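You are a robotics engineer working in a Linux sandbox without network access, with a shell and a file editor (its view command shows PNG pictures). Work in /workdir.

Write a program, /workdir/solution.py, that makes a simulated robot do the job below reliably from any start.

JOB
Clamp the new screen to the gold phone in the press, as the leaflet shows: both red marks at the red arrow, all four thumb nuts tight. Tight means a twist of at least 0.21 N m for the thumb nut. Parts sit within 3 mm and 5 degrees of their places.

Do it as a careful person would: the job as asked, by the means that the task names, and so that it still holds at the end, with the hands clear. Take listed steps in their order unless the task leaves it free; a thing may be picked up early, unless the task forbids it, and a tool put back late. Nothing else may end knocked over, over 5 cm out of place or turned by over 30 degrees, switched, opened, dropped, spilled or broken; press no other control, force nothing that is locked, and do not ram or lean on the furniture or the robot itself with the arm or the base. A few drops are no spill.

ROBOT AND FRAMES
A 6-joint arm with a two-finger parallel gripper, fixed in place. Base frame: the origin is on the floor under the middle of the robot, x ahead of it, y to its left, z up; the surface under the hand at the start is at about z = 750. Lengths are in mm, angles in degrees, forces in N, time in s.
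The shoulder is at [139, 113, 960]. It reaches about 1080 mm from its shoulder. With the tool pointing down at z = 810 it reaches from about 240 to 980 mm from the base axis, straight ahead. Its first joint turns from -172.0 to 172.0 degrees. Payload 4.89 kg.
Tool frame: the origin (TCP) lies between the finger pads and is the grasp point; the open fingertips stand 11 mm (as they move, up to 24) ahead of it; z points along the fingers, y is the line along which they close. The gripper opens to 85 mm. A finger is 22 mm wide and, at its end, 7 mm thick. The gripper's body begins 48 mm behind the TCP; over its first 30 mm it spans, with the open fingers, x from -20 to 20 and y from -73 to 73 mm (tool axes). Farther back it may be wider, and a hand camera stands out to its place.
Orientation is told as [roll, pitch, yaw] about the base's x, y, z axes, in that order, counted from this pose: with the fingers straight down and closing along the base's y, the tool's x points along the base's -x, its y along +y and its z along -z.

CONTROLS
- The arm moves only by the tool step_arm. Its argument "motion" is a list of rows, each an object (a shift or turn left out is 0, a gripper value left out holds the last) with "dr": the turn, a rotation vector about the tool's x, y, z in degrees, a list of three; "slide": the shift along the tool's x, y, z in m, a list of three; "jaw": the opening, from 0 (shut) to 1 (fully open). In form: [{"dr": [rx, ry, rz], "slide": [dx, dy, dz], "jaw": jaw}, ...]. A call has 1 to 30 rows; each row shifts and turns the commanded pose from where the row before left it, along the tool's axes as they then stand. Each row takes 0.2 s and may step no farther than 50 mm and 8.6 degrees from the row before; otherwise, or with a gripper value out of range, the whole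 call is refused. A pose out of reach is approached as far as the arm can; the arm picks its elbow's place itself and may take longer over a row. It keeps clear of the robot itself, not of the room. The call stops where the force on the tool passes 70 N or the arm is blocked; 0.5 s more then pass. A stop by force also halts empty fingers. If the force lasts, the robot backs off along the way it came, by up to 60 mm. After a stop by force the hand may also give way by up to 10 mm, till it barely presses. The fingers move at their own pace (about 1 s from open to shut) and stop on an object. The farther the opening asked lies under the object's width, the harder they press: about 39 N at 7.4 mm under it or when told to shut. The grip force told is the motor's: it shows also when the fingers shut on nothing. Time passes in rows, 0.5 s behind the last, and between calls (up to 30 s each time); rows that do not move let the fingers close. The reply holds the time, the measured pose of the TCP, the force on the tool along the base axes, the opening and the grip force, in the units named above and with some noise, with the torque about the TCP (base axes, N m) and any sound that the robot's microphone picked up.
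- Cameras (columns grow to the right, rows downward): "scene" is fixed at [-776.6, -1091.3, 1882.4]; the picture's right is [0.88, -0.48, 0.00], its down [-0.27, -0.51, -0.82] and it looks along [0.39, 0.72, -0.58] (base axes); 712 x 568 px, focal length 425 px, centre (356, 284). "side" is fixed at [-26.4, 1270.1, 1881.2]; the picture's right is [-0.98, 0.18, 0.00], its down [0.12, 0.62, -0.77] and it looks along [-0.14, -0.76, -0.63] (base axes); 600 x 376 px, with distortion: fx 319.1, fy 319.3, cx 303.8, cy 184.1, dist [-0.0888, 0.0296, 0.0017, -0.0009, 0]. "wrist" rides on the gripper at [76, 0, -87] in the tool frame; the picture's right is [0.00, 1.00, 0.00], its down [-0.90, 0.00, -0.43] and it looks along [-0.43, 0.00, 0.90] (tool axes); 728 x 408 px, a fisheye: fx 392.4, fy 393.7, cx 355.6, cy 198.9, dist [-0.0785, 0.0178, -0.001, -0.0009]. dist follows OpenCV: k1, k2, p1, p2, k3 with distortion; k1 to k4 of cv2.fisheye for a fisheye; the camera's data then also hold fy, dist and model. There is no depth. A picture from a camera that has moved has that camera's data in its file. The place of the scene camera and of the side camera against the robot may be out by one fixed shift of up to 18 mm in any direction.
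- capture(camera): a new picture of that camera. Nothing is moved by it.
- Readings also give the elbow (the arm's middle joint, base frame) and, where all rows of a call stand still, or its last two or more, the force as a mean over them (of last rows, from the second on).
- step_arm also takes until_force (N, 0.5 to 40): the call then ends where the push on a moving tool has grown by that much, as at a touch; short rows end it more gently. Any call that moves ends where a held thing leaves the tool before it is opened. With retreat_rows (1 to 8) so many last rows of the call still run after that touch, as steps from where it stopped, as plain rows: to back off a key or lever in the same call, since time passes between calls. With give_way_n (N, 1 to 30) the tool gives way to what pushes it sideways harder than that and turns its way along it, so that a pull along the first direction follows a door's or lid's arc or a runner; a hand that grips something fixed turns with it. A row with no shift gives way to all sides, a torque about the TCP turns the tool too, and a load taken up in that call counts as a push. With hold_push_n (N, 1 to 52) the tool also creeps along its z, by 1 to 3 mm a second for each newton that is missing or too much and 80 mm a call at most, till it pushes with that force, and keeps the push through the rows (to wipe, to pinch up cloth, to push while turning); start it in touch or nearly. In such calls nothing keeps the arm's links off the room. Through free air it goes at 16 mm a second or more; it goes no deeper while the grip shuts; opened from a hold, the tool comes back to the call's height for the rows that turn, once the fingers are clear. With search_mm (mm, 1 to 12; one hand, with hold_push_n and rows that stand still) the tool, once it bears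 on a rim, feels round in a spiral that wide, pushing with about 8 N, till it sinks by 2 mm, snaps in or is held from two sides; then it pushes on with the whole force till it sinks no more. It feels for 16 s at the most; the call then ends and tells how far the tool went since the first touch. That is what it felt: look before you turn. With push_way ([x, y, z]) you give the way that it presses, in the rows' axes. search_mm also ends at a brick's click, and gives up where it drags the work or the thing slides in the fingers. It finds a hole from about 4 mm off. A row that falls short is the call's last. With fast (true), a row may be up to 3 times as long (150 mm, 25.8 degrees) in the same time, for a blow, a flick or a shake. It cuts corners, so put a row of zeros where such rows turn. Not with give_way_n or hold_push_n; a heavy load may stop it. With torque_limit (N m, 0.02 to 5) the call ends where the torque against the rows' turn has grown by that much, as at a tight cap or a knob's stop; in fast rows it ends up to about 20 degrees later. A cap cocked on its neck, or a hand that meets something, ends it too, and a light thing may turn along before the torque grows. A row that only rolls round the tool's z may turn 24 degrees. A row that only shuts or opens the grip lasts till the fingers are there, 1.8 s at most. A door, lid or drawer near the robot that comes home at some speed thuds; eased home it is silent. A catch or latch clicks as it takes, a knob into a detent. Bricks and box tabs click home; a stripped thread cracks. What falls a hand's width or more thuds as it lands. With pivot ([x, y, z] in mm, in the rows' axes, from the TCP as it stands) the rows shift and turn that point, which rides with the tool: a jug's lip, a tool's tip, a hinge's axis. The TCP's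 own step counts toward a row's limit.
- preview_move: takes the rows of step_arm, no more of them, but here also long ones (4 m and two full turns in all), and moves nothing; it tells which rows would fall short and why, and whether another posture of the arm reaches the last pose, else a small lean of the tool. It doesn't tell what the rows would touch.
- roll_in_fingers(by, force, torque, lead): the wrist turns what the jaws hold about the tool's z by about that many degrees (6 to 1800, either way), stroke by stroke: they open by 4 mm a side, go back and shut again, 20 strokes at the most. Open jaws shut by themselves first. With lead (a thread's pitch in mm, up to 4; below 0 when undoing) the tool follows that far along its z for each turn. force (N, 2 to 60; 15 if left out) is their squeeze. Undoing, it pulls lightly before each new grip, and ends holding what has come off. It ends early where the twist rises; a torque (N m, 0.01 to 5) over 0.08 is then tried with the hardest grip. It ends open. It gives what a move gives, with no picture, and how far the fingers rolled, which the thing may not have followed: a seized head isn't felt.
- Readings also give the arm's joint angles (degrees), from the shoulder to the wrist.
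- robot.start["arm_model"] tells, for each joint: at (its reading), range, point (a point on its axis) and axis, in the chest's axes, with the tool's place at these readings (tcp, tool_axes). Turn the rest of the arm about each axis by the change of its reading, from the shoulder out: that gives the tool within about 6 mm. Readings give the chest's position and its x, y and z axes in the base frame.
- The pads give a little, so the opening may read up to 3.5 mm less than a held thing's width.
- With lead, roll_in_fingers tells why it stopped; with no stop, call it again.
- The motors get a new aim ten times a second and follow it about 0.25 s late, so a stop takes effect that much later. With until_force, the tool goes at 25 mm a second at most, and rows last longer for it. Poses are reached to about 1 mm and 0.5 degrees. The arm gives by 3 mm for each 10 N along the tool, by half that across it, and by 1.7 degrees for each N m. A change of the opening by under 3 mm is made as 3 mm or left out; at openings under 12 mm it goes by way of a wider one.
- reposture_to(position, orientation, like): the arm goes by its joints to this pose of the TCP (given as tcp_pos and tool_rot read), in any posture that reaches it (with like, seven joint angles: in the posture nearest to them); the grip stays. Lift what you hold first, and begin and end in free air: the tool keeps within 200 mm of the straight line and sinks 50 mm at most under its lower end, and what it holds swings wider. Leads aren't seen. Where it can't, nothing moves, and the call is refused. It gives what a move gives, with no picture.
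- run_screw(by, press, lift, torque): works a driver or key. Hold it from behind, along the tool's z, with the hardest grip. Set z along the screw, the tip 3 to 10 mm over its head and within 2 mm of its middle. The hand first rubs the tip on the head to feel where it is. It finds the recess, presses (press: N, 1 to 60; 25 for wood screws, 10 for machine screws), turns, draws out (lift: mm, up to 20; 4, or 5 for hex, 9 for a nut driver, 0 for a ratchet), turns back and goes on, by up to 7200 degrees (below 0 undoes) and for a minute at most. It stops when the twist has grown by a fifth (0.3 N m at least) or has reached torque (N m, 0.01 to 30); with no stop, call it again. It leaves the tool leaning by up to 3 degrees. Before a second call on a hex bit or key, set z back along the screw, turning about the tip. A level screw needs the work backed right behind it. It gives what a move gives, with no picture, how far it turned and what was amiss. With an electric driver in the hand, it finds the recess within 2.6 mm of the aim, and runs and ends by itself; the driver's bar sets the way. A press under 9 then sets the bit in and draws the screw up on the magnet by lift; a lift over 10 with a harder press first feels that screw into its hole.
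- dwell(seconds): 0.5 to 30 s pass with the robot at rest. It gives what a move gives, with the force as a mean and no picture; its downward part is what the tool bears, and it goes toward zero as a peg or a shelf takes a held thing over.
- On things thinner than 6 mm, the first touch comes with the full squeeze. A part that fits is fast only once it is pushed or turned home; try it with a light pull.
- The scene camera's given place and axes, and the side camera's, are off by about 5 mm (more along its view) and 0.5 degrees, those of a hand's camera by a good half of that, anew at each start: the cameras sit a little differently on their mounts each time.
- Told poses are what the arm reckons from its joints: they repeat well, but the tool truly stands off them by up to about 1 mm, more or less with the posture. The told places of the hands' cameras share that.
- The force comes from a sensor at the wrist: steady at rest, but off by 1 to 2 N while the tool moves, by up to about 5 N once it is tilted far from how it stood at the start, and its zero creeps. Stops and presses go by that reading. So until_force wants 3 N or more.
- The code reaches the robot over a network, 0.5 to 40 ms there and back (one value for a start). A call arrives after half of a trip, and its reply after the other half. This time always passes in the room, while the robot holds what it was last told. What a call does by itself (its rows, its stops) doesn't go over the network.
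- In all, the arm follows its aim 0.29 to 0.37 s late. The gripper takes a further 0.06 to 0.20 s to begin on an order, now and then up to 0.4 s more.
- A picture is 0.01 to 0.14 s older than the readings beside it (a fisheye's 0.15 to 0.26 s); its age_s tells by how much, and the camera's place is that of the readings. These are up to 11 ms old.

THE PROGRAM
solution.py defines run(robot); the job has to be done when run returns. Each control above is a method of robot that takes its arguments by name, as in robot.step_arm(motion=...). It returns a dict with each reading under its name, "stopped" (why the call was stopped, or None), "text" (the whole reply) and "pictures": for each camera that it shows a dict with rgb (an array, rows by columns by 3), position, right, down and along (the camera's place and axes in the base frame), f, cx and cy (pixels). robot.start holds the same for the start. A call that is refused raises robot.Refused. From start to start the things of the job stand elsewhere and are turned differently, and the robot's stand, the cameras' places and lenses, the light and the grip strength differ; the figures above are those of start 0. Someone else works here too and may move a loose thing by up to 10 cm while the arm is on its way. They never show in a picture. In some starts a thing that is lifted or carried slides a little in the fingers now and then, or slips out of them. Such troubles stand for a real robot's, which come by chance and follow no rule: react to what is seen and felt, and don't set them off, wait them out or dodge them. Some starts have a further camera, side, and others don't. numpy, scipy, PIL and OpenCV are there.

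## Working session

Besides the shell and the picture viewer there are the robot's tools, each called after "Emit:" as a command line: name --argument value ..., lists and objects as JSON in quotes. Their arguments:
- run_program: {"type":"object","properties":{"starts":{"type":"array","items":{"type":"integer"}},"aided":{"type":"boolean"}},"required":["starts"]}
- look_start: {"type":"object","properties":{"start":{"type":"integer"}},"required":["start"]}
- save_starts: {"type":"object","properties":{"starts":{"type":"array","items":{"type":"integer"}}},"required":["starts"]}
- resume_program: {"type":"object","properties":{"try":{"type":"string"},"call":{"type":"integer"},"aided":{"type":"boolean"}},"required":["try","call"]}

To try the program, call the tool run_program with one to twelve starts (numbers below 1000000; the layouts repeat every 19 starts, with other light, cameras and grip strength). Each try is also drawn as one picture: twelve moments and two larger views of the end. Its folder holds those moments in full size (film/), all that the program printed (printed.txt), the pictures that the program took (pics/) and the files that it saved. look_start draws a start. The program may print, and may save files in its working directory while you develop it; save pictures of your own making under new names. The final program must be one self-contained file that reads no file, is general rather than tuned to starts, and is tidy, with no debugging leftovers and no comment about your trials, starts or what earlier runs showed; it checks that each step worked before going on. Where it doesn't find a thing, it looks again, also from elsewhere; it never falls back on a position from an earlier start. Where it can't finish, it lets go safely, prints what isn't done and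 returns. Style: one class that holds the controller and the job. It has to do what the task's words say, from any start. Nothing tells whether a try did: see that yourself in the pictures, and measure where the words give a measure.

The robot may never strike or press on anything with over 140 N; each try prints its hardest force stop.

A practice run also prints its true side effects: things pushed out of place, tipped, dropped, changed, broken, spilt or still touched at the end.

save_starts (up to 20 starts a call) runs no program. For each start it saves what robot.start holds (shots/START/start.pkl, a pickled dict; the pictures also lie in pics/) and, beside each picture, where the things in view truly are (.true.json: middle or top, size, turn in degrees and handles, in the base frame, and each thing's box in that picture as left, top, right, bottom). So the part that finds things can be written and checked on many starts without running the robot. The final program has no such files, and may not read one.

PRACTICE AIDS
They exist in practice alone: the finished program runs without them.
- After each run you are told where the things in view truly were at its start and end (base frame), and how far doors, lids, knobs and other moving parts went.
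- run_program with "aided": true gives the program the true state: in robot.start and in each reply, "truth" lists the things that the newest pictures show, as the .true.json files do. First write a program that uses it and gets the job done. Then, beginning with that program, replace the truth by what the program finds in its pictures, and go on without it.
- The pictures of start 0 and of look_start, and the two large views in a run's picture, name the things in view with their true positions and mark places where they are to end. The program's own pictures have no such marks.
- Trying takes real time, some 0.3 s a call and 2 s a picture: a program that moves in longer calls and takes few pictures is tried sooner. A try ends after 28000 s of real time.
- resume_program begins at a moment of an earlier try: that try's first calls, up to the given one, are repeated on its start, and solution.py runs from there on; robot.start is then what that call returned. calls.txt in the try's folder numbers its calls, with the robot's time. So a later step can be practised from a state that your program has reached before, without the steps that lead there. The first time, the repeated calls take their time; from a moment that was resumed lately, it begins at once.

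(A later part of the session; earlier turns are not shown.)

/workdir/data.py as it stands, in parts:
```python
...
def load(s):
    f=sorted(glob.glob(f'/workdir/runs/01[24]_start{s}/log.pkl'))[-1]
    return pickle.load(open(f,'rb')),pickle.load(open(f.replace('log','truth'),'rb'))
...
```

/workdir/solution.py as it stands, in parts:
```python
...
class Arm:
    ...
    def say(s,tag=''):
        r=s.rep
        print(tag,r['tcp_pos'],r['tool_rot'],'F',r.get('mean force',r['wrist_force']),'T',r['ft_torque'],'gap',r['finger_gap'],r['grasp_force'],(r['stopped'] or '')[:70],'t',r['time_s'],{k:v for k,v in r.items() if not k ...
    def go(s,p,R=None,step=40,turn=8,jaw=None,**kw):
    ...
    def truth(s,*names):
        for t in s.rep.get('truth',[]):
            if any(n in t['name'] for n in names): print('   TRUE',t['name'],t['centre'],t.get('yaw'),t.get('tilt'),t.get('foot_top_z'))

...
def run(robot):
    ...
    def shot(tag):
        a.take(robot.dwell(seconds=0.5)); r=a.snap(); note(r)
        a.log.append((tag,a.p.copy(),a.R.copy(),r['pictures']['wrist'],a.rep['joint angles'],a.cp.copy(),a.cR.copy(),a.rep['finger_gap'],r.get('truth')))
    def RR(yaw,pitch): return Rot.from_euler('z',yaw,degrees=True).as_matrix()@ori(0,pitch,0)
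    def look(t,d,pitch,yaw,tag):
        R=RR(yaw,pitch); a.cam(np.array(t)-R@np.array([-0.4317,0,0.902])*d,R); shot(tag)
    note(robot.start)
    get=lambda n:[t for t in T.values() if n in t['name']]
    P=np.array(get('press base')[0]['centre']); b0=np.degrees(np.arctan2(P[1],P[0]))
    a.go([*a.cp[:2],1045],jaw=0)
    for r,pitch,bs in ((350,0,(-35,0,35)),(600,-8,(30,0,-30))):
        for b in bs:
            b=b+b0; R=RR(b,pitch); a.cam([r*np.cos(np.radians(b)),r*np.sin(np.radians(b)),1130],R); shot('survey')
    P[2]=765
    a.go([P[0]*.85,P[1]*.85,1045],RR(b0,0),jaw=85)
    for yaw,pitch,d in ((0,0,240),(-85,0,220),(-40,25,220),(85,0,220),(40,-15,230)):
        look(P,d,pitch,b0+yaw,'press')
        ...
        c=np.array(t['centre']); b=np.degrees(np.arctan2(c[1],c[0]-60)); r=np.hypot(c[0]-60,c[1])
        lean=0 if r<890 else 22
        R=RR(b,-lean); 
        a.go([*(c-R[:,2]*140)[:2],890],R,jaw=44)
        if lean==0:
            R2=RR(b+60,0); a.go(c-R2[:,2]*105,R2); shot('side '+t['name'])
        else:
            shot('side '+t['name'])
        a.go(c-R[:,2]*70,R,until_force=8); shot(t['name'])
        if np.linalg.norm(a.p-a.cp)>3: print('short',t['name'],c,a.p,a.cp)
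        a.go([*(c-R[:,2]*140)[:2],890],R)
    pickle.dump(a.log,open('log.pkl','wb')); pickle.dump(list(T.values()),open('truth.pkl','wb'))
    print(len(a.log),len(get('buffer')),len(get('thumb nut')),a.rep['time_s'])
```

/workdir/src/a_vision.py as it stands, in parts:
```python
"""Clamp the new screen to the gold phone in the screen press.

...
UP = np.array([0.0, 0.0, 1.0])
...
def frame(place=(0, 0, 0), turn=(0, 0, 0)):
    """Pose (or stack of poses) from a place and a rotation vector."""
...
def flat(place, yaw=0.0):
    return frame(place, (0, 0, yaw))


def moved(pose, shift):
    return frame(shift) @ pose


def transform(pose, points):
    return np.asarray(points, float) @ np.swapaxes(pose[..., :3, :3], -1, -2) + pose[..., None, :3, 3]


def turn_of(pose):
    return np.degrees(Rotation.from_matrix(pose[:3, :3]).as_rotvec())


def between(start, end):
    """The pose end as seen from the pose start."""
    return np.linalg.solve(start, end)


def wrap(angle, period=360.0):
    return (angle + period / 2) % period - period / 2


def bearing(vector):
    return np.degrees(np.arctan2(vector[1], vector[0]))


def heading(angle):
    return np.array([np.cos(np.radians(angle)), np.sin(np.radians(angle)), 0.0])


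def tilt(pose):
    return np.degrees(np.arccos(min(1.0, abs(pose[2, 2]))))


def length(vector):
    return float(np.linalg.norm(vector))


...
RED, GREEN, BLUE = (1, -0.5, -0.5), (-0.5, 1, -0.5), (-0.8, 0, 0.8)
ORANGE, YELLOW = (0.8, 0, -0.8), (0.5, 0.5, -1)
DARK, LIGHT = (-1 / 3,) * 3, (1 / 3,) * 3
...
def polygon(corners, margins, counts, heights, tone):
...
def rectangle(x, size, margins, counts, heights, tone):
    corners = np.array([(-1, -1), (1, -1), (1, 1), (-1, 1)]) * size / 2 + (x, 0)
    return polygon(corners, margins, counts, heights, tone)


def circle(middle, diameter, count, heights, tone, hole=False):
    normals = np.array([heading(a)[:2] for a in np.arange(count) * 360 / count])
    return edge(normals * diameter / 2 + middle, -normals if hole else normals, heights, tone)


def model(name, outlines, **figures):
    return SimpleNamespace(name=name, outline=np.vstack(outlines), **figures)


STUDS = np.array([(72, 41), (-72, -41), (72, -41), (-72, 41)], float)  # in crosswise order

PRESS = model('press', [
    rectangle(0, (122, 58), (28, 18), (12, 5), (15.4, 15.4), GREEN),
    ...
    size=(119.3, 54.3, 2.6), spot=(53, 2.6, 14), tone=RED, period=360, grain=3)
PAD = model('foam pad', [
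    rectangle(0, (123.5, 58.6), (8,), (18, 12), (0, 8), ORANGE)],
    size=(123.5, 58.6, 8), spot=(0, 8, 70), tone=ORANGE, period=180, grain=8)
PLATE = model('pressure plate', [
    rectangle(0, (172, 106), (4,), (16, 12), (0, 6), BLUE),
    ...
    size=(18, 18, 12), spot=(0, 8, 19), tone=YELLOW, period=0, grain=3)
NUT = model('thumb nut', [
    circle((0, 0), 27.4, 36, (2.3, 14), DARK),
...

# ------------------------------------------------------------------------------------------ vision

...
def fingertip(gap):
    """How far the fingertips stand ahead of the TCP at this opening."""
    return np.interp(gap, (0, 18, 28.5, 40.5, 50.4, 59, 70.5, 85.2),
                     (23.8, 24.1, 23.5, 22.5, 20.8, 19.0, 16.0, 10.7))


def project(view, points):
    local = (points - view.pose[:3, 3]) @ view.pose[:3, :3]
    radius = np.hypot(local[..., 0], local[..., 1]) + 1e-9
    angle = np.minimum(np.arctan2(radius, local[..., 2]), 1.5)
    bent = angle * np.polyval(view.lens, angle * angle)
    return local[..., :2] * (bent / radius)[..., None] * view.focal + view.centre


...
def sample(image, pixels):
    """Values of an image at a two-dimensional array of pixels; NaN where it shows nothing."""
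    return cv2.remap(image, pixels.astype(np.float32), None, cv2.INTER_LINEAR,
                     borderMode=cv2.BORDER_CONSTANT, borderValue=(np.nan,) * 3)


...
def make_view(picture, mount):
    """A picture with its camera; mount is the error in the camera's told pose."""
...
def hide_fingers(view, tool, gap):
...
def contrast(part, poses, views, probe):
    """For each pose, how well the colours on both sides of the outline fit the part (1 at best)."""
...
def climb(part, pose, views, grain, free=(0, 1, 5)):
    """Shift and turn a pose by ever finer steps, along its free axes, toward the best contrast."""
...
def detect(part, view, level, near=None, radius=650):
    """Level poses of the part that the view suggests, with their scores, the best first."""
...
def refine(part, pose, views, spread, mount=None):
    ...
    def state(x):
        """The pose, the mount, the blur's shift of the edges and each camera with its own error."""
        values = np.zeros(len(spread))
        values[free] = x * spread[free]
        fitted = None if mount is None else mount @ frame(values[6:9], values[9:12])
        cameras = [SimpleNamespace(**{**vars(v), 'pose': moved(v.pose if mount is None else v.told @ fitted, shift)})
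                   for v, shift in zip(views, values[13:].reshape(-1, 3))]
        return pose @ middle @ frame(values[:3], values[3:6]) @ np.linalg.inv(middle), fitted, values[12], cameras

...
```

View /workdir/v/a.png

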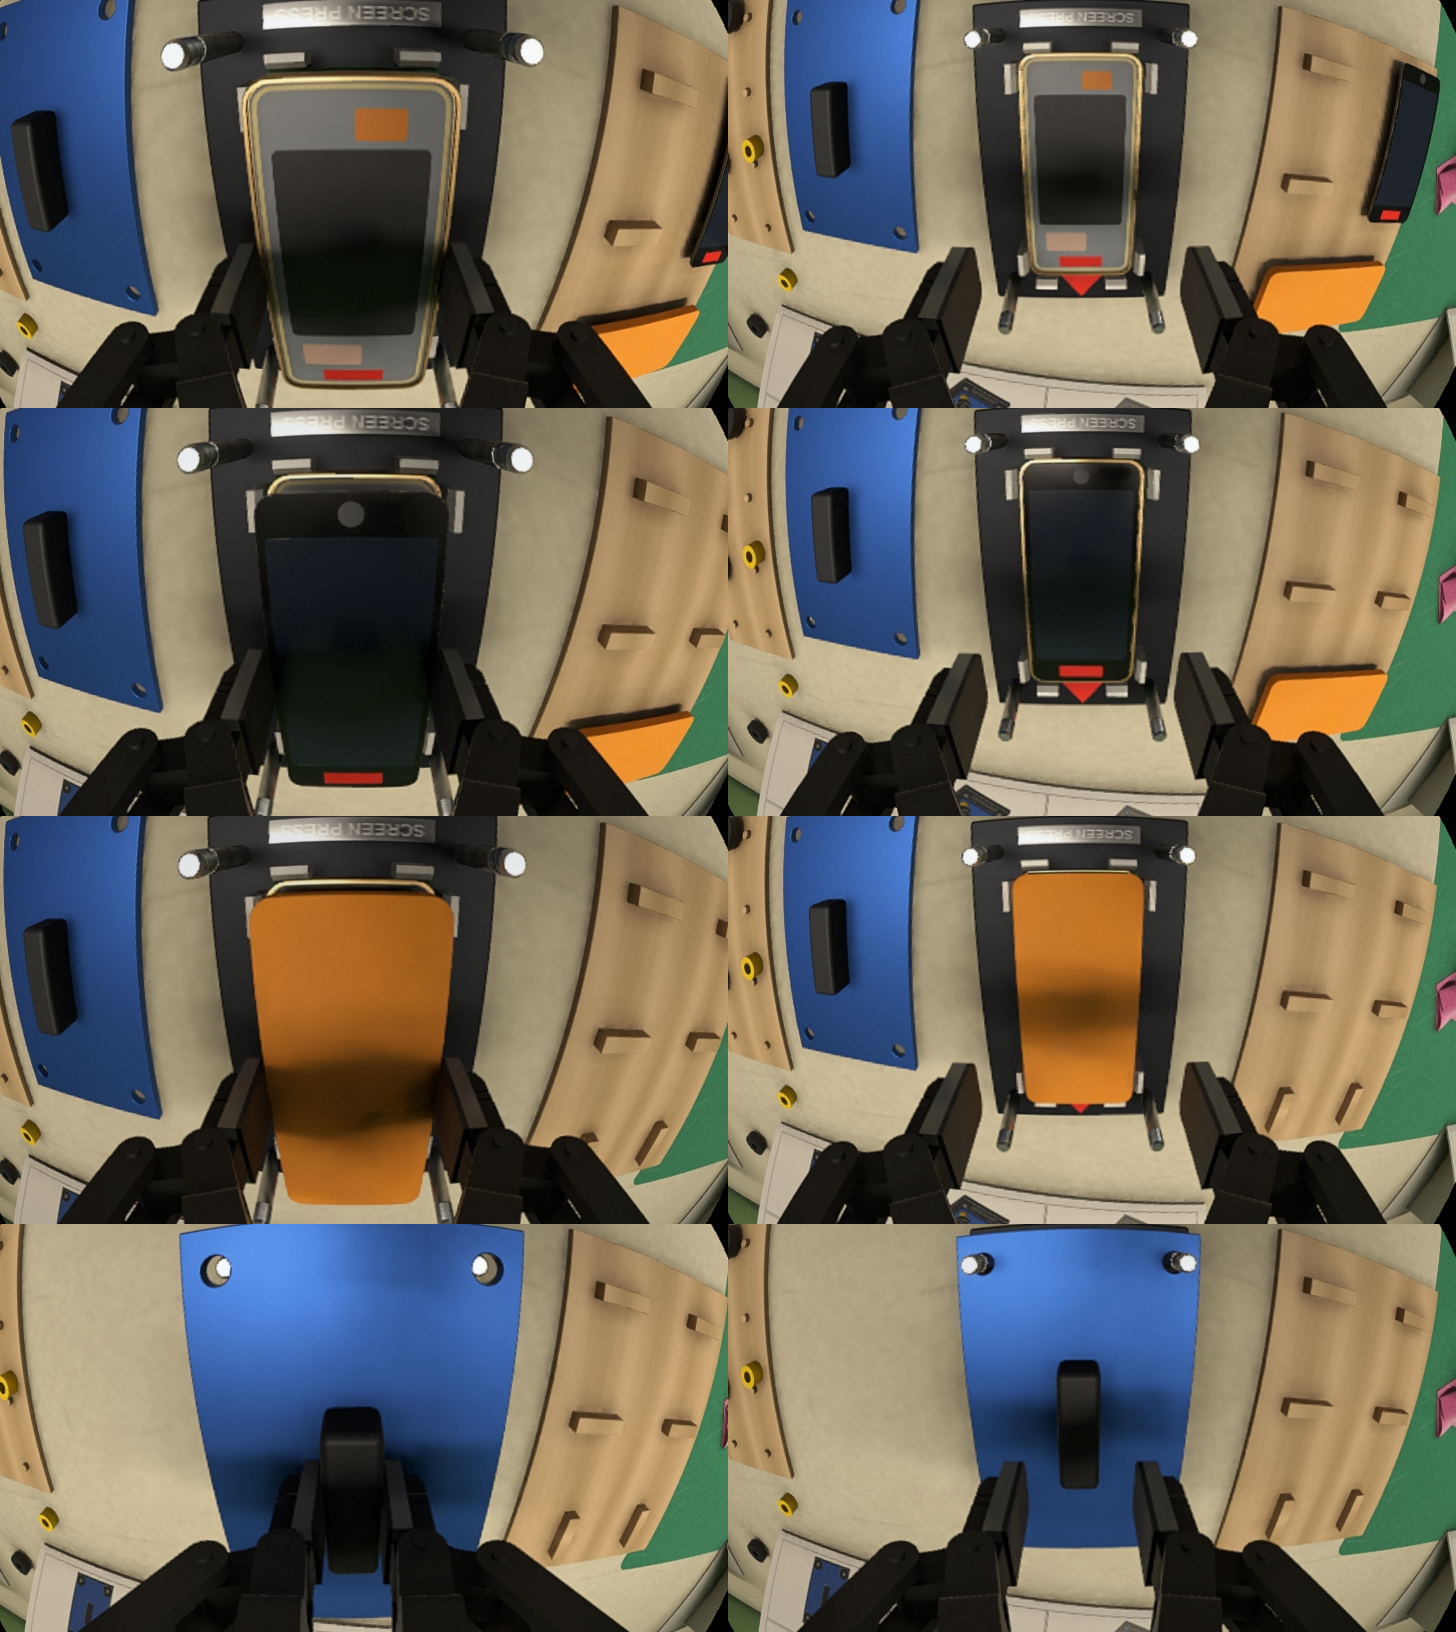

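```bash
cd /workdir && python - <<'E'
import re
s=open('src/a_vision.py').read()
old=s[s.index("PRESS = model("):s.index("# ------------------------------------------------------------------------------------------ vision")]
new='''BASE = model('press', [
    rectangle(0, (180, 110), (4,), (14, 9), (0, 10.6), DARK),
    polygon([(70.3, -13.6), (88.1, 0), (70.3, 13.6)], (5,), (5,), (10.7, 10.7), RED)],
    size=(180, 110, 10.6), spot=(76.5, 10.7, 18), tone=RED, period=360, grain=3, rests=(0,))
PRESS = variant(BASE, outline=np.vstack([
    rectangle(0, (122, 58), (28, 18), (12, 5), (15.4, 15.4), GREEN), BASE.outline]))
STUD = model('stud', [circle((0, 0), 7.6, 16, (0, 0), LIGHT)], size=(8, 8, 0))

PHONE = model('phone', [
    rectangle(-6, (70, 44), (3,), (10, 6), (7.1, 7.1), DARK),
    rectangle(0, (115, 50.4), (8,), (14, 6), (7.1, 7.1), BLUE),
    rectangle(53, (7, 24), (2.5, 3), (2, 7), (7.1, 7.1), RED)],
    size=(124, 59, 9), spot=(53, 7.1, 14), tone=RED, period=360, grain=3, rests=(16, 0),
    width=59, opening=72, squeeze=54, tips=1.5, soft=False, seat=15.4, hover=32)
SCREEN = model('screen', [
    rectangle(0, (119.3, 54.3), (8,), (16, 8), (0, 2.6), DARK),
    rectangle(53, (7.5, 24.5), (2.5, 3), (2, 8), (2.6, 2.6), RED),
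    circle((-53.5, 0), 7.2, 8, (2.6, 2.6), LIGHT)],
    size=(119.3, 54.3, 2.6), spot=(53, 2.6, 14), tone=RED, period=360, grain=3, rests=(16, 0),
    width=54.3, opening=68, squeeze=51, tips=-0.7, soft=False, seat=22.5, hover=36)
PAD = model('foam pad', [
    rectangle(0, (123.5, 58.6), (8,), (18, 12), (0, 8), ORANGE)],
    size=(123.5, 58.6, 8), spot=(0, 8, 70), tone=ORANGE, period=180, grain=8, rests=(16, 0),
    width=58.6, opening=72, squeeze=53, tips=1.5, soft=True, seat=25.1, hover=38)
PLATE = model('pressure plate', [
    rectangle(0, (172, 106), (4,), (16, 12), (0, 6), BLUE),
    rectangle(0, (52, 18), (5,), (6, 3), (6, 28), np.negative(BLUE)),
    *[circle(stud, 10, 6, (0, 6), BLUE, hole=True) for stud in STUDS]],
    size=(172, 106, 6), spot=(0, 6, 120), tone=BLUE, period=180, grain=12, rests=(0,),
    width=18, opening=40, squeeze=6, tips=9, soft=False, seat=33.1, hover=68)
BUFFER = model('buffer', [
    circle((0, 0), 17.7, 32, (0.2, 12), YELLOW),
    circle((0, 0), 8.9, 10, (12, 12), LIGHT, hole=True)],
    size=(18, 18, 12), spot=(0, 8, 19), tone=YELLOW, period=0, grain=3, rests=(3,),
    width=17.7, opening=32, squeeze=13, tips=6, soft=True, seat=39.1, hover=68)
NUT = model('thumb nut', [
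    circle((0, 0), 27.4, 36, (2.3, 14), DARK),
    circle((0, 0), 8.35, 10, (14, 14), LIGHT, hole=True)],
    size=(28, 28, 14), spot=(0, 9.5, 30), tone=DARK, period=0, grain=3, rests=(3,),
    width=27.4, opening=42, squeeze=22, tips=6, soft=False, seat=58.7, hover=68)


'''
s=s.replace(old,new)
s=s.replace('''    return SimpleNamespace(name=name, outline=np.vstack(outlines), **figures)
''','''    return SimpleNamespace(name=name, outline=np.vstack(outlines), **figures)


def variant(record, **changes):
    return SimpleNamespace(**{**vars(record), **changes})
''')
s=s.replace("SimpleNamespace(**{**vars(v), 'pose': moved(v.pose if mount is None else v.told @ fitted, shift)})","variant(v, pose=moved(v.pose if mount is None else v.told @ fitted, shift))")
s=s.replace("STUDS = np.array([(72, 41), (-72, -41), (72, -41), (-72, 41)], float)  # in crosswise order\n","STUDS = np.array([(72, 41), (-72, -41), (72, -41), (-72, 41)], float)  # in crosswise order\nSTUD_HEIGHT, PITCH = 61.0, 1.25\n")
open('src/a_vision.py','w').write(s)
E
cat > src/b_job.py <<'E'


def locate(part, guess, views, level, radius):
    """The pose of a resting part near a guess, from close views; None if it isn't there."""
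    found = [item for height in (level + np.array(part.rests) if radius > 40 else [guess[2, 3]])
             for item in detect(part, views[-1], height, guess[:3, 3], radius + part.spot[0]) if item[1] > 0.45]
    found.sort(key=lambda item: -item[1] if part.period else length(item[0][:2, 3] - guess[:2, 3]))
    for pose, _ in found[:4]:
        if part.period:
            pose, score = climb(part, pose, views, 3, (0, 1, 2, 5))
            fit = refine(part, pose, views, (4, 4, 4, 3, 3, 3))
        else:
            depth = len(views) > 1
            pose, score = climb(part, pose, views, 3, (0, 1, 2, 3, 4) if depth else (0, 1, 3, 4))
            fit = refine(part, pose, views, (4, 4, 4 * depth, 15, 15, 0))
        if score > (0.5 if part.period else 0.7) and fit.support > 0.6:
            return fit.pose
    return None


def calibrate(views, level):
    """The camera's mounting error and the pose of the press, from views of it from many sides."""
    seen = []
    for view in views:
        for pose, score in detect(PRESS, view, level)[:1]:
            fit = refine(PRESS, pose, [view], (8, 8, 8, 1.5, 1.5, 3))
            if score > 0.4 and fit.support > 0.6:
                seen.append((view, fit.pose))
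    if len(seen) < 4:
        return None

    def residuals(x):
        mount, press = frame(x[:3], x[3:6]), flat(x[6:9], x[9])
        errors = [between(press, view.told @ mount @ between(view.pose, pose)) for view, pose in seen]
        return np.concatenate([x[:3] / 4, x[3:6] / 0.6,
                               *[np.r_[e[:3, 3] / 0.5, turn_of(e) / (0.5, 0.5, 0.2)] for e in errors]])

    last = seen[-1][1]
    x = least_squares(residuals, np.r_[np.zeros(6), last[:3, 3], bearing(last[:, 0])], loss='soft_l1').x
    fit = refine(PRESS, flat(x[6:9], x[9]), [view for view, _ in seen], (3, 3, 3, 0, 0, 1), frame(x[:3], x[3:6]))
    return fit if fit.support > 0.6 else None


def tall_things(views, level):
    return np.zeros((0, 3))


def clutter(view, pose, spin, part):
    """How much the bench differs from plain where the fingers would come down beside a ring."""
    span = np.linspace(part.width / 2 + 4, part.opening / 2 + 11, 8)
    prints = [(x, side * y, 3) for x in np.linspace(-14, 14, 12) for y in span for side in (-1, 1)]
    around = [(part.width / 2 + 6) * heading(angle) for angle in range(0, 360, 10)]
    ground = flat(pose[:3, 3], spin)
    under, plain = (sample(view.log, project(view, transform(ground, points))[None])[0] for points in (prints, around))
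    if np.isnan(plain).all():
        return 0.0
    return float(np.nan_to_num(np.minimum(abs(under - np.nanmedian(plain, 0)).max(-1), 0.6), nan=0.1).mean())


# ----------------------------------------------------------------------------------------- the arm

BENCH = 750.0  # roughly; the true level is measured on the press
CRUISE = 108.0  # height of the TCP over the bench at which hand and load clear the studs
TIGHT = 0.26  # N m, with a margin over the 0.21 that is asked for
DOWN = frame(turn=(0, 180, 0))
CAMERA = np.array([76.0, 0.0, -86.0])
WRIST_BACK, WRIST_ASIDE, WRIST_LINK, ARM_LENGTH, ROLL_LIMIT = 242.0, 134.0, 100.0, 810.0, 173.0
HAND = np.array(  # spheres that fill the hand: x, y, z in the tool frame, and the radius
    [(0, side * y, z, radius) for side in (-1, 1)
     for y, z, radius in ((24, 10, 12), (28, -10, 15), (36, -30, 20), (48, -58, 24), (45, -80, 24), (22, -65, 24))]
    + [(0, 0, z, 45) for z in range(-100, -270, -30)] + [(76, 0, -92, 28), (50, 0, -105, 28)], float)


def hand(place, yaw, pitch=0.0):
    """Tool pose with the fingers down; a pitch below 0 points them away from the camera's side."""
    return flat(place, yaw) @ frame(turn=(0, pitch, 0)) @ DOWN


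def yaw_and_lean(tool):
    axis = np.cross(-UP, tool[:3, 2])
    lean = axis / (length(axis) + 1e-12) * tilt(tool)
    return bearing(-(frame(turn=-lean) @ tool)[:3, 0]), lean


def backed(tool, height):
    """The tool pose drawn back along the fingers till it is at least at this height."""
    return tool @ frame((0, 0, min(0.0, (height - tool[2, 3]) / tool[2, 2])))


def centred(grip, part):
    """A part's pose in the tool frame once the fingers have squared it up between them."""
    y = np.array([0, np.sign(grip[1, 1]) if part.period else 1, 0])
    z = grip[:3, 2] * (1, 0, 1) / length(grip[::2, 2][:2])
    pose = frame(grip[:3, 3] * (1, 0, 1))
    pose[:3, :3] = np.column_stack([np.cross(y, z), y, z])
    return pose


class ScreenPress:
    """Drives the arm by the wrist camera and builds up the press as the leaflet shows."""

    def __init__(self, robot):
        self.robot = robot
        self.note(robot.start)
        self.aim = self.tool  # the commanded pose, from which the robot counts its rows
        self.shoulder = np.add(robot.start['chest position'], robot.start['arm_model']['point'][0])
        self.mount, self.level = np.eye(4), BENCH
        self.obstacles = cKDTree(np.zeros((1, 3)))
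        self.views = []
        self.press = self.spare = None
        self.marker = (PRESS, np.eye(4))  # what the press is followed by, and its pose in the press
        self.phone_place = np.eye(4)
        self.part = self.grip = None  # what the fingers hold, and its pose in the tool frame

    # --------------------------------------------------------------------------------- controller

    def note(self, reply):
        self.reply, self.gap = reply, reply['finger_gap']
        self.tool = frame(reply['tcp_pos'], Rotation.from_euler('xyz', reply['tool_rot'], True).as_rotvec(True)) @ DOWN
        return reply

    def swing(self, tool):
        """The first joint's angle for a tool pose, and how far the arm has to stretch for it."""
        wrist = tool[:3, 3] - WRIST_BACK * tool[:3, 2] - self.shoulder
        angle = bearing(wrist) - np.degrees(np.arcsin(min(1.0, WRIST_ASIDE / length(wrist[:2]))))
        link = np.cross(tool[:3, 2], heading(angle + 90))
        return angle, length(wrist - WRIST_ASIDE * heading(angle + 90) - WRIST_LINK * link / length(link))

    def roll(self, tool):
        """The last joint's angle for a tool pose."""
        return wrap(self.swing(tool)[0] - yaw_and_lean(tool)[0])

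    def upright(self, place, roll=0.0):
        """Tool pose straight down with the last joint at this angle."""
        return hand(place, self.swing(hand(place, 0))[0] - roll)

    def path(self, start, goal, step):
        """Poses along a straight line, turning the way round that the last joint allows."""
        (yaw, lean), (_, goal_lean) = yaw_and_lean(start), yaw_and_lean(goal)
        roll = np.clip(self.roll(goal), -ROLL_LIMIT, ROLL_LIMIT)
        turn = self.swing(goal)[0] - self.swing(start)[0] - roll + self.roll(start)
        shift = goal[:3, 3] - start[:3, 3]
        count = int(max(length(shift) / step, (abs(turn) + length(goal_lean - lean)) / 8)) + 1
        share = np.linspace(0, 1, count + 1)[:, None]
        return (frame(start[:3, 3] + share * shift, lean + share * (goal_lean - lean))
                @ frame(turn=(yaw + share * turn) * UP) @ DOWN)

    def move(self, goal, step=40, **stops):
        """Go straight to a tool pose; False if the tool was stopped or fell short."""
        poses = self.path(self.aim, goal, step)
        for first in range(0, len(poses) - 1, 30):
            stretch = poses[first:first + 31]
            rows = [{'dr': turn_of(row).tolist(), 'slide': (row[:3, 3] / 1000).tolist()}
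                    for row in between(stretch[:-1], stretch[1:])]
            self.note(self.robot.step_arm(motion=rows, **stops))
            error = between(stretch[-1], self.tool)
            if self.reply['stopped'] or length(error[:3, 3]) > 4 or length(turn_of(error)) > 3:
                self.aim = self.tool
                return False
            self.aim = stretch[-1] @ frame(error[:3, 3] / 2, turn_of(error) / 2)
        return True

    def feel(self, goal, step=5):
        """Go gently toward a tool pose; False if something was touched on the way."""
        return self.move(goal, step, until_force=4)

    def clearance(self, tools):
        """The least distance between the hand, at any of these poses, and the tall things."""
        return float((self.obstacles.query(transform(tools, HAND[:, :3]))[0] - HAND[:, 3]).min())

    def travel(self, goal):
        """Go to a tool pose by the lowest way that is clear of the tall things."""
        def room(route):
            return min(20.0, self.clearance(self.path(route[0], route[1], 20)))

        heights = self.level + CRUISE + np.arange(0, 200, 45)
        for pose in max(([backed(self.aim, height), backed(goal, height), goal] for height in heights), key=room):
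            if abs(pose - self.aim).max() > 1.5 or length(turn_of(between(self.aim, pose))) > 1:
                if not self.move(pose):
                    return False
        return True

    def jaw(self, opening):
        self.note(self.robot.step_arm(motion=[{'jaw': opening / 85}]))

    def look(self):
        self.robot.dwell(seconds=0.5)
        view = make_view(self.note(self.robot.capture(camera='wrist'))['pictures']['wrist'], self.mount)
        hide_fingers(view, self.tool, self.gap)
        return view

    def look_from(self, place, yaw, pitch):
        self.travel(hand(place, yaw, pitch) @ frame(-CAMERA))
        return self.look()

    def look_over(self, angle, radius, pitch):
        """A view from high over the bench, at a bearing and distance from the arm's axis."""
        place = self.shoulder + radius * heading(angle)
        return self.look_from((*place[:2], self.level + 375), angle, pitch)

    # ------------------------------------------------------------------------------ finding things

    def bearing_of(self, pose):
        return bearing(pose[:3, 3] - self.shoulder)

    def find_press(self):
        """Search the bench for the press, beginning where the scene camera suggests the work is."""
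        scene = make_view(self.robot.start['pictures']['scene'], np.eye(4))
        hints = detect(PLATE, scene, self.level, self.shoulder, 950)
        first = self.bearing_of(hints[0][0] if hints else self.tool)
        for (radius, pitch), offset in product(((400, 0), (560, -12), (380, 15)), (0, 35, -35, 70, -70, 105, -105)):
            if abs(first + offset) < 130:
                for pose, score in detect(PRESS, self.look_over(first + offset, radius, pitch), self.level)[:1]:
                    if score > 0.5:
                        return pose
        raise RuntimeError('the press was not found')

    def survey(self):
        """Picture the work place, set the camera right on the press and map what stands tall."""
        self.move(backed(self.aim, self.level + 295))
        for _ in range(3):
            self.jaw(0)
            press = self.find_press()
            ahead = self.bearing_of(press)
            near = [self.look_over(ahead + offset, 370, 6) for offset in (-35, 0, 35)]
            far = [self.look_over(ahead + offset, 560, -12) for offset in range(32, -33, -8)]
            self.jaw(85)
            around = []
            for yaw, pitch in ((0, 0), (-85, 0), (-40, 25), (40, -15), (85, 0)):
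                sight = hand((0, 0, 0), ahead + yaw, pitch - 25.5)[:3, 2]
                around.append(self.look_from(press[:3, 3] + 15 * UP - 225 * sight, ahead + yaw, pitch))
            fit = calibrate(near + far[::4] + around, self.level)
            if fit:
                self.mount, self.press, self.level = fit.mount, fit.pose, fit.pose[2, 3]
                self.views = [variant(view, pose=view.told @ self.mount) for view in near + far]
                self.obstacles = cKDTree(np.vstack([tall_things(self.views[3:], self.level), np.zeros(3)]))
                return
        raise RuntimeError('the press could not be measured')

    def in_press(self, pose):
        return (abs(between(self.press, pose)[:2, 3]) < np.array(BASE.size[:2]) / 2).all()

    def sightings(self, part, views):
        """Where these views suggest that the part lies, with the view, the likeliest first."""
        found = [(score, pose, view) for view in views for rest in part.rests
                 for pose, score in detect(part, view, self.level + rest)
                 if score > (0.5 if part.period else 0.7) and (part.period or not self.in_press(pose))]
        kept = []
        for _, pose, view in sorted(found, key=lambda item: -item[0]):
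            if all(length(pose[:2, 3] - other[:2, 3]) > part.size[1] for other, _ in kept):
                kept.append((pose, view))
        return kept

    def search(self, part):
        """Yield places to try for a part, taking new pictures from ever more places as they run out."""
        yield from self.sightings(part, self.views)
        ahead = self.bearing_of(self.press)
        for stations, offsets in ((((370, 6), (560, -12)), (-30, 0, 30)), (((380, 20), (480, 0), (660, -12)), (-50, -15, 15, 50))):
            self.travel(backed(self.aim, self.level + 295))
            self.jaw(0)
            self.views = [self.look_over(ahead + offset, *station) for station, offset in product(stations, offsets)]
            yield from self.sightings(part, self.views)

    def follow_press(self, view):
        """Bring the pose of the press up to date; False if the view doesn't show it."""
        marker, place = self.marker
        pose = self.press @ place
        fit = refine(marker, climb(marker, pose, [view], 3)[0], [view], (3, 3, 0.3, 0, 0, 2))
        if fit.support < 0.6 or fit.seen < 0.3:
            pose = locate(marker, pose, [view], pose[2, 3], 150)
            if pose is None:
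                return False
            fit.pose = pose
        press = fit.pose @ np.linalg.inv(place)
        yaw = bearing(self.press[:, 0])
        self.press = flat((*press[:2, 3], self.level), yaw + wrap(bearing(press[:, 0]) - yaw, marker.period))
        return True

    def place_of(self, part):
        """Where a flat part belongs."""
        return self.press @ (self.phone_place if part is SCREEN else np.eye(4)) @ frame((0, 0, part.seat))

    # --------------------------------------------------------------------------- handling one part

    def flat_grasp(self, part, pose):
        """Tool pose across the middle of a flat part that also lets the wrist set it down."""
        def strain(tool):
            ends = self.place_of(part) @ flat((0, 0, 0), [0, part.period][0]) @ between(pose, tool)
            laying = abs(self.roll(ends)) if part.period == 360 else 0
            return max(abs(self.roll(tool)), laying) + 360 * (laying > ROLL_LIMIT - 2)

        ground = max(pose[2, 3] + part.tips, self.level + 0.5)
        place = (*pose[:2, 3], ground + fingertip(part.width))
        return min((hand(place, bearing(pose[:, 0]) + turn) for turn in (0, 180)), key=strain)

    def ring_grasp(self, part, pose, view):
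        """Tool pose on a ring that is in reach, clear of its neighbours and as square as can be."""
        options = []
        for spin, pitch in product(range(0, 360, 10), (0, -15, -25, -35, 15, 25, 35)):
            tool = pose @ hand((0, 0, part.tips), spin, pitch)
            lowest = tool[2, 3] - 11 * abs(tool[2, 0]) - self.level
            tool = moved(tool, max(0.0, 2 - lowest) * UP) @ frame((0, 0, -fingertip(part.width)))
            if abs(tool[2, 1]) < 0.1 and tilt(tool) < 38 and abs(self.roll(tool)) < ROLL_LIMIT - 15:
                line = tool @ frame([(0, 0, -back) for back in range(0, 140, 20)])
                stretch = max(self.swing(end)[1] for end in line[::6])
                options.append((
                    10 * max(0.0, stretch - ARM_LENGTH) + 2 * max(0.0, 25 - self.clearance(line))
                    + 100 * clutter(view, pose, yaw_and_lean(tool)[0], part) + (12 + abs(pitch) / 5) * bool(pitch)
                    + abs(self.roll(tool)) / 40 + length(turn_of(between(self.aim, tool))) / 60, tool))
        return min(options, key=lambda option: option[0])[1] if options else None

    def approach(self, part, pose, view):
        """Bring the open fingers over a part till a look from there agrees; its pose and the grasp."""
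        self.jaw(part.opening)
        views, radius = [], 150
        for _ in range(7):
            grasp = self.flat_grasp(part, pose) if part.period else self.ring_grasp(part, pose, view)
            if grasp is None:
                break
            above = grasp @ frame((0, 0, -85 if part.period else -70))
            if views and (part.period or len(views) > 1) and length(between(above, self.tool)[:2, 3]) < 8 \
                    and length(turn_of(between(above, self.tool))) < 9:
                return pose, grasp
            if not part.period and not views:
                above = max((above @ frame((0, side, -35)) for side in (-65, 65)), key=self.clearance)
            self.travel(above)
            view = self.look()
            views = [] if part.period else views[:1]
            found = locate(part, pose, views + [view], self.level, 20) if views else None
            if found is None:
                views, found = [], locate(part, pose, [view], self.level, radius)
            if found is None or (not part.period and self.in_press(found)):
                break
            pose = found if tilt(found) > (3 if part.period else 10) else flat(found[:3, 3], bearing(found[:, 0]))
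            views.append(view)
        return None, None

    def holding(self):
        return -5 - 4 * self.part.soft < self.gap - self.part.width < 2.5

    def check_grip(self, view):
        """Measure how the part sits in the fingers; False if it isn't there."""
        part = self.part
        shape = variant(part, outline=part.outline * np.r_[1, self.gap / part.width if part.soft else 1, np.ones(7)])
        pose, score = climb(shape, self.tool @ self.grip, [view], 3, (0, 2, 4) if part.period else (0,))
        fit = refine(shape, pose, [view], (4, 0.5, 3, 0.3, 4, 0.5) if part.period else (3, 0.3, 0.5, 0, 1, 0))
        if fit.support > (0.6 if part.period else 0.4):
            self.grip = between(self.tool, fit.pose)
        return self.holding() and score > 0.2

    def pick(self, part, guess, view):
        """Take up the part that lies at or near the guess; False if that fails."""
        pose, grasp = self.approach(part, guess, view)
        if pose is None:
            return False
        self.move(grasp @ frame((0, 0, -55)))
        if not self.feel(grasp):
            short = between(self.tool, grasp)[2, 3]
            if short > 4:
                self.travel(backed(self.aim, self.level + CRUISE))
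                return False
            self.move(self.aim @ frame((0, 0, -1.5 - fingertip(part.width) + fingertip(part.opening))))
        self.jaw(part.squeeze)
        self.part, self.grip = part, centred(between(self.tool, pose), part)
        if part is PLATE and not self.in_press(pose):
            self.spare = pose[:3, 3]
        if self.holding():
            self.move(self.aim @ frame((0, 0, -12)), 6)
            self.travel(backed(self.aim, self.level + CRUISE))
            if self.check_grip(self.look()):
                return True
        self.let_go(part.opening)
        return False

    def let_go(self, opening=None):
        self.jaw(opening or self.part.width + 10)
        self.part = self.grip = None
        self.travel(backed(self.aim, self.level + CRUISE + 12))

    def tool_for(self, place):
        """The tool pose that brings the held part to a place, by its easiest turn."""
        turns = np.arange(0, 360, self.part.period or 360)
        return min((place @ flat((0, 0, 0), turn) @ np.linalg.inv(self.grip) for turn in turns),
                   key=lambda tool: abs(self.roll(tool)))

    def set_down(self, place, hover):
        """Lower the held part onto a place; how far it stays above it, or None if it was lost."""
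        above = moved(place, (hover + self.level - place[2, 3]) * UP)
        self.travel(self.tool_for(above))
        for _ in range(3):
            if not self.check_grip(self.look()):
                return None
            if length(self.tool_for(above)[:2, 3] - self.tool[:2, 3]) < 1.5:
                break
            self.move(self.tool_for(above))
        self.feel(self.tool_for(moved(place, -4 * UP)), 3)
        if hover > STUD_HEIGHT and (self.tool @ self.grip)[2, 3] > max(place[2, 3], self.level + STUD_HEIGHT - 8) + 1.2:
            self.note(self.robot.step_arm(motion=[{'slide': [0, 0, 0]}] * 3, hold_push_n=5, search_mm=4))
            self.aim = self.tool
        return (self.tool @ self.grip)[2, 3] - place[2, 3] if self.holding() else None

    # ------------------------------------------------------------------------------------- the job

    def lay(self, part):
        """Carry the held flat part to the press and lay it in; its pose there, or None."""
        for _ in range(3):
            over = backed(self.tool_for(self.place_of(part)), self.level + CRUISE + 10)
            aside = 65 + 0.8 * part.size[1]
            self.travel(min((over @ frame((0, side, 0)) for side in (-aside, aside)),
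                            key=lambda tool: abs(length(tool[:2, 3] - self.shoulder[:2]) - 450)))
            view = self.look()
            if not self.check_grip(view):
                break
            if not self.follow_press(view):
                continue
            height = self.set_down(self.place_of(part), part.hover)
            if height is None or height < 5:
                break
        self.let_go()
        view = self.look()
        if part is not PLATE:
            self.marker = (BASE, np.eye(4))
            self.follow_press(view)
        return locate(part, self.place_of(part), [view], self.level, 30), view

    def fit_flat(self, part):
        sightings, retry = self.search(part), None
        for _ in range(8):
            sighting, retry = retry or next(sightings, None), None
            if sighting is None:
                break
            if not self.pick(part, *sighting):
                continue
            pose, view = self.lay(part)
            if pose is None:
                continue
            error = between(self.place_of(part), pose)
            if length(error[:2, 3]) < 2 and abs(error[2, 3]) < 3 and tilt(pose) < 3 \
                    and abs(wrap(bearing(error[:, 0]), part.period)) < 2:
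                return between(self.press, pose)
            retry = pose, view
        raise RuntimeError(f'the {part.name} is not in its place')

    def run(self):
        try:
            self.survey()
            phone = self.fit_flat(PHONE)
            self.phone_place = flat((*phone[:2, 3], 0), bearing(phone[:, 0]))
            self.fit_flat(SCREEN)
            self.fit_flat(PAD)
            self.marker = (PLATE, self.fit_flat(PLATE))
        except (RuntimeError, self.robot.Refused) as trouble:
            print(f'Not done: {trouble}.')


def run(robot):
    ScreenPress(robot).run()
E
cat > src/c_dev.py <<'E'


# ---- development only
import pickle, functools, traceback, time
np.set_printoptions(suppress=True, linewidth=220, precision=2)
TRUE_NAMES = {'press': 'press base', 'phone': 'gold phone', 'screen': 'new screen', 'foam pad': 'foam pad', 'pressure plate': 'pressure plate', 'buffer': 'buffer', 'thumb nut': 'thumb nut'}
LOG = []
def show(x):
    if isinstance(x, np.ndarray) and x.shape == (4, 4):
        if x[2, 2] < 0: return 'T<%.1f %.1f %.1f y%.1f t%.1f>' % (*x[:3, 3], yaw_and_lean(x)[0], tilt(x))
        return 'P<%.1f %.1f %.1f y%.1f t%.1f>' % (*x[:3, 3], bearing(x[:, 0]), tilt(x))
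    if isinstance(x, SimpleNamespace): return getattr(x, 'name', None) or ('view%s' % getattr(x, 'n', '') if hasattr(x, 'rgb') else 'fit')
    if isinstance(x, (tuple, list)): return '(' + ' '.join(show(y) for y in x) + ')'
    if isinstance(x, float): return '%.2f' % x
    return str(x)
DEPTH = [0]; JOB = [None]
def truth(job, name, near=None):
    T = [t for t in (job.reply.get('truth') or []) if TRUE_NAMES[name] in t['name'] and 'centre' in t]
    if near is not None and T: T = [min(T, key=lambda t: length(np.subtract(t['centre'][:2], near[:2, 3])))]
    return ' '.join('TRUE[%s z%s y%s t%s]' % (t['centre'][:2], t.get('foot_top_z'), round(wrap(t.get('yaw', 0) + 90)), t.get('tilt')) for t in T)
def traced(name, f, method=True):
    @functools.wraps(f)
    def g(*a, **k):
        job = JOB[0]
        if name in ('pick', 'lay', 'fit_flat', 'fit_ring', 'survey', 'tighten', 'set_down', 'run_down', 'regrip'):
            print('  ' * DEPTH[0] + '> ' + name, show(a[method:]), 't=%.0f' % job.reply['time_s'])
        DEPTH[0] += 1
        try: r = f(*a, **k)
        finally: DEPTH[0] -= 1
        extra = ''
        if name == 'locate': extra = truth(job, a[0].name, a[1]) + ' #%d' % (len(LOG) - 1)
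        if name == 'follow_press': extra = show(job.press) + truth(job, 'press')
        if name == 'check_grip': extra = 'gap %.1f grip %s %s at %s %s #%d' % (job.gap, job.grip[:3, 3], turn_of(DOWN @ job.grip @ flat((0, 0, 0), 0 if job.grip[1, 1] > 0 else 180)), show(job.tool @ job.grip), truth(job, job.part.name, job.tool), len(LOG) - 1)
        if name in ('feel', 'set_down'): extra = show(job.tool) + ' F%s' % job.reply['wrist_force'] + (truth(job, job.part.name, job.tool) if job.part else '')
        if name == 'move':
            if r or 'until_force' in k: return r
            extra = show(job.tool) + str(job.reply['stopped'])[:150]
        print('  ' * DEPTH[0] + name, show(a[method:]) if name not in ('check_grip', 'follow_press') else '', '->', show(r), extra)
        return r
    return g
for n in ('move', 'feel', 'find_press', 'survey', 'follow_press', 'approach', 'check_grip', 'pick', 'set_down', 'lay', 'fit_flat', 'fit_ring', 'tighten', 'run_down', 'ring_grasp', 'sightings', 'find_stud', 'regrip', 'ring_on', 'twist'):
    if hasattr(ScreenPress, n): setattr(ScreenPress, n, traced(n, getattr(ScreenPress, n)))
locate = traced('locate', locate, False)
_refine = refine
def refine(part, pose, views, spread, mount=None):
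    f = _refine(part, pose, views, spread, mount)
    if JOB[0].press is not None or mount is not None: print('  ' * DEPTH[0] + '. refine %s sup %.2f seen %.2f sc %.2f' % (part.name, f.support, f.seen, contrast(part, f.pose[None], views, 1.5)[0]), show(f.pose))
    return f
_look = ScreenPress.look
def look(self):
    v = _look(self); v.n = len(LOG)
    LOG.append(dict(pic=self.reply['pictures']['wrist'], tool=self.tool, gap=self.gap, truth=self.reply.get('truth'), part=self.part and self.part.name, grip=self.grip, press=self.press, t=self.reply['time_s']))
    return v
ScreenPress.look = look
def dump(job):
    pickle.dump(dict(log=LOG, mount=job.mount, level=job.level, press=job.press, marker=job.marker[1], spare=job.spare, cloud=job.obstacles.data), open('log.pkl', 'wb'))
def run(robot):
    job = JOB[0] = ScreenPress(robot); t0 = time.time()
    try: job.run()
    except Exception: traceback.print_exc(); print(traceback.format_exc())
    print('END t=%.0f real=%.0f cpu=%.0f' % (job.reply['time_s'], time.time() - t0, time.process_time())); dump(job)
E
cat > mk.sh <<'E'
#!/bin/sh
# mk.sh [dev [extra]]
cd /workdir; cat src/a_vision.py src/b_job.py > solution.py
[ "$1" = dev ] && cat src/c_dev.py >> solution.py
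[ -n "$2" ] && cat $2 >> solution.py
python -m py_compile solution.py && wc -l solution.py
E
chmod +x mk.sh; ./mk.sh dev; python - <<'E'
import sys,pickle; sys.path.insert(0,'/workdir')
from solution import *
class R: pass
r=R(); r.start=pickle.load(open('/workdir/shots/18/start.pkl','rb'))
j=ScreenPress(r); print(j.tool,j.swing(j.tool),j.roll(j.tool),r.start['joint angles'])
log=pickle.load(open('/workdir/runs/014_start12/log.pkl','rb'))
for l in log:
    T=np.eye(4); T[:3,:3]=l[2]; T[:3,3]=l[1]
    print(l[0],show(T),np.round(j.swing(T),1),round(j.roll(T),1),l[4])
E
```

```text
869 solution.py
[[  -1.    -0.     0.   400.6]
 [  -0.     1.     0.  -477.2]
 [  -0.     0.    -1.  1060.4]
 [   0.     0.     0.     1. ]] (np.float64(-67.68022580460004), 582.3372496274251) -67.78022580460004 [-67.7, 11.7, 0.0, 89.2, 100.8, 90.0, -67.8]
survey T<262.3 -335.3 1044.3 y-51.7 t0.2> [-78.7 422.6] -27.0 [-78.7, -15.7, 0.0, 117.9, 102.2, 90.2, -27.0]
survey T<407.5 -123.7 1044.4 y-16.9 t0.4> [-40.9 408.9] -24.0 [-41.0, -19.3, 0.0, 120.2, 100.6, 89.9, -24.1]
survey T<404.6 132.5 1044.2 y18.0 t0.2> [ -0.4 406.8] -18.4 [-0.3, -19.5, 0.0, 120.5, 101.2, 89.9, -18.3]
survey T<669.4 155.8 1055.3 y13.4 t7.7> [  1.4 580. ] -12.0 [1.4, 13.7, 0.0, 89.6, 110.9, 88.5, -11.8]
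survey T<658.1 -199.6 1054.8 y-17.0 t7.9> [-31.6 580.3] -14.6 [-31.6, 13.8, 0.0, 89.6, 111.0, 87.7, -14.5]
survey T<469.9 -502.0 1055.1 y-46.6 t8.0> [-63.5 595.1] -16.9 [-63.5, 16.2, 0.0, 86.7, 110.5, 87.7, -16.8]
press T<631.3 -191.9 895.5 y-16.9 t0.2> [-31.4 520.1] -14.5 [-31.4, 22.3, 0.0, 101.1, 123.2, 90.0, -14.5]
press T<661.9 -181.0 877.6 y-101.8 t0.4> [-29.1 539.6] 72.7 [-29.1, 26.6, 0.0, 97.5, 123.8, 89.7, 72.7]
press T<674.5 -224.9 875.9 y-57.0 t25.1> [-35.4 658.5] 21.7 [-35.4, 40.0, 0.0, 72.7, 89.1, 80.8, 19.8]
press T<650.8 -217.3 877.7 y67.9 t0.2> [-32.4 539.5] -100.3 [-32.4, 26.7, 0.0, 97.5, 124.2, 90.2, -100.3]
press T<607.8 -221.0 876.9 y23.0 t14.9> [-40.8 455.6] -63.8 [-40.7, 19.4, 0.0, 112.4, 138.2, 76.6, -63.0]
pressure plate T<700.5 -337.5 879.9 y1.2 t0.0> [-38.4 632.8] -39.6 [-38.4, 37.7, 0.0, 78.6, 116.4, 90.0, -39.7]
gold phone T<548.6 -58.6 880.4 y-9.3 t0.3> [-22.7 408.5] -13.4 [-22.7, 10.4, 0.0, 120.2, 130.3, 89.9, -13.4]
new screen T<561.9 30.5 880.6 y-9.3 t0.3> [-12.1 418.6] -2.8 [-12.1, 11.7, 0.0, 118.6, 130.0, 89.8, -2.8]
foam pad T<678.5 -32.6 880.4 y80.7 t0.3> [-15.5 531.8] -96.2 [-15.4, 25.4, 0.0, 98.9, 124.0, 90.2, -96.1]
side yellow buffer T<836.8 -486.5 889.9 y-32.1 t21.8> [-41.3 732.5] -9.2 [-41.3, 55.5, 0.0, 52.7, 129.8, 86.7, -8.6]
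yellow buffer T<858.7 -499.9 820.6 y-32.1 t21.8> [-41.  750.6] -8.9 [-41.0, 63.9, 0.0, 46.7, 132.2, 86.8, -8.3]
side yellow buffer T<510.7 -258.7 861.4 y30.1 t0.3> [-44.8 428.6] -74.9 [-44.8, 15.6, 0.0, 117.0, 132.3, 90.0, -74.9]
yellow buffer T<510.6 -258.4 826.7 y-29.8 t0.3> [-44.8 418. ] -15.0 [-44.8, 19.4, 0.0, 118.7, 137.8, 89.9, -15.0]
side yellow buffer T<841.3 -414.3 860.6 y31.9 t0.3> [-36.6 788.6] -68.5 [-36.6, 65.0, 0.0, 30.4, 95.1, 90.1, -68.5]
yellow buffer T<841.2 -414.4 825.8 y-27.7 t0.4> [-36.7 782.7] -9.0 [-36.7, 66.0, 0.0, 33.4, 99.2, 89.8, -9.0]
side yellow buffer T<777.9 -84.0 861.5 y53.1 t0.2> [-17.3 628. ] -70.4 [-17.3, 38.8, 0.0, 79.7, 118.4, 90.1, -70.4]
yellow buffer T<777.7 -83.7 826.2 y-6.6 t0.3> [-17.4 620.7] -10.8 [-17.4, 41.3, 0.0, 81.2, 122.2, 89.9, -10.8]
side thumb nut T<449.7 -332.8 862.5 y19.4 t0.2> [-55.5 420.9] -74.9 [-55.6, 14.7, 0.0, 118.2, 132.8, 90.1, -75.0]
thumb nut T<449.4 -332.9 827.2 y-40.3 t0.2> [-55.7 410.5] -15.4 [-55.7, 18.6, 0.0, 119.9, 138.2, 90.0, -15.4]
side thumb nut T<541.0 -499.1 868.3 y13.9 t0.2> [-57.1 599.9] -71.0 [-57.1, 34.8, 0.0, 85.6, 120.3, 90.2, -71.1]
thumb nut T<540.8 -498.8 833.3 y-45.8 t0.2> [-57.2 592.2] -11.4 [-57.2, 37.3, 0.0, 87.2, 124.3, 90.0, -11.4]
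side thumb nut T<631.9 -450.7 868.3 y21.7 t0.4> [-48.8 635.7] -70.5 [-48.8, 39.1, 0.0, 78.0, 116.8, 90.0, -70.5]
thumb nut T<632.2 -450.6 833.0 y-38.1 t0.3> [-48.8 628.1] -10.7 [-48.8, 41.5, 0.0, 79.6, 120.8, 90.0, -10.7]
side thumb nut T<762.8 -506.6 861.9 y24.2 t0.2> [-44.6 770.6] -68.8 [-44.6, 60.6, 0.0, 39.0, 99.4, 90.1, -68.8]
thumb nut T<763.1 -506.7 826.5 y-35.6 t0.2> [-44.7 765.1] -9.1 [-44.7, 62.1, 0.0, 41.2, 103.1, 89.9, -9.1]
```

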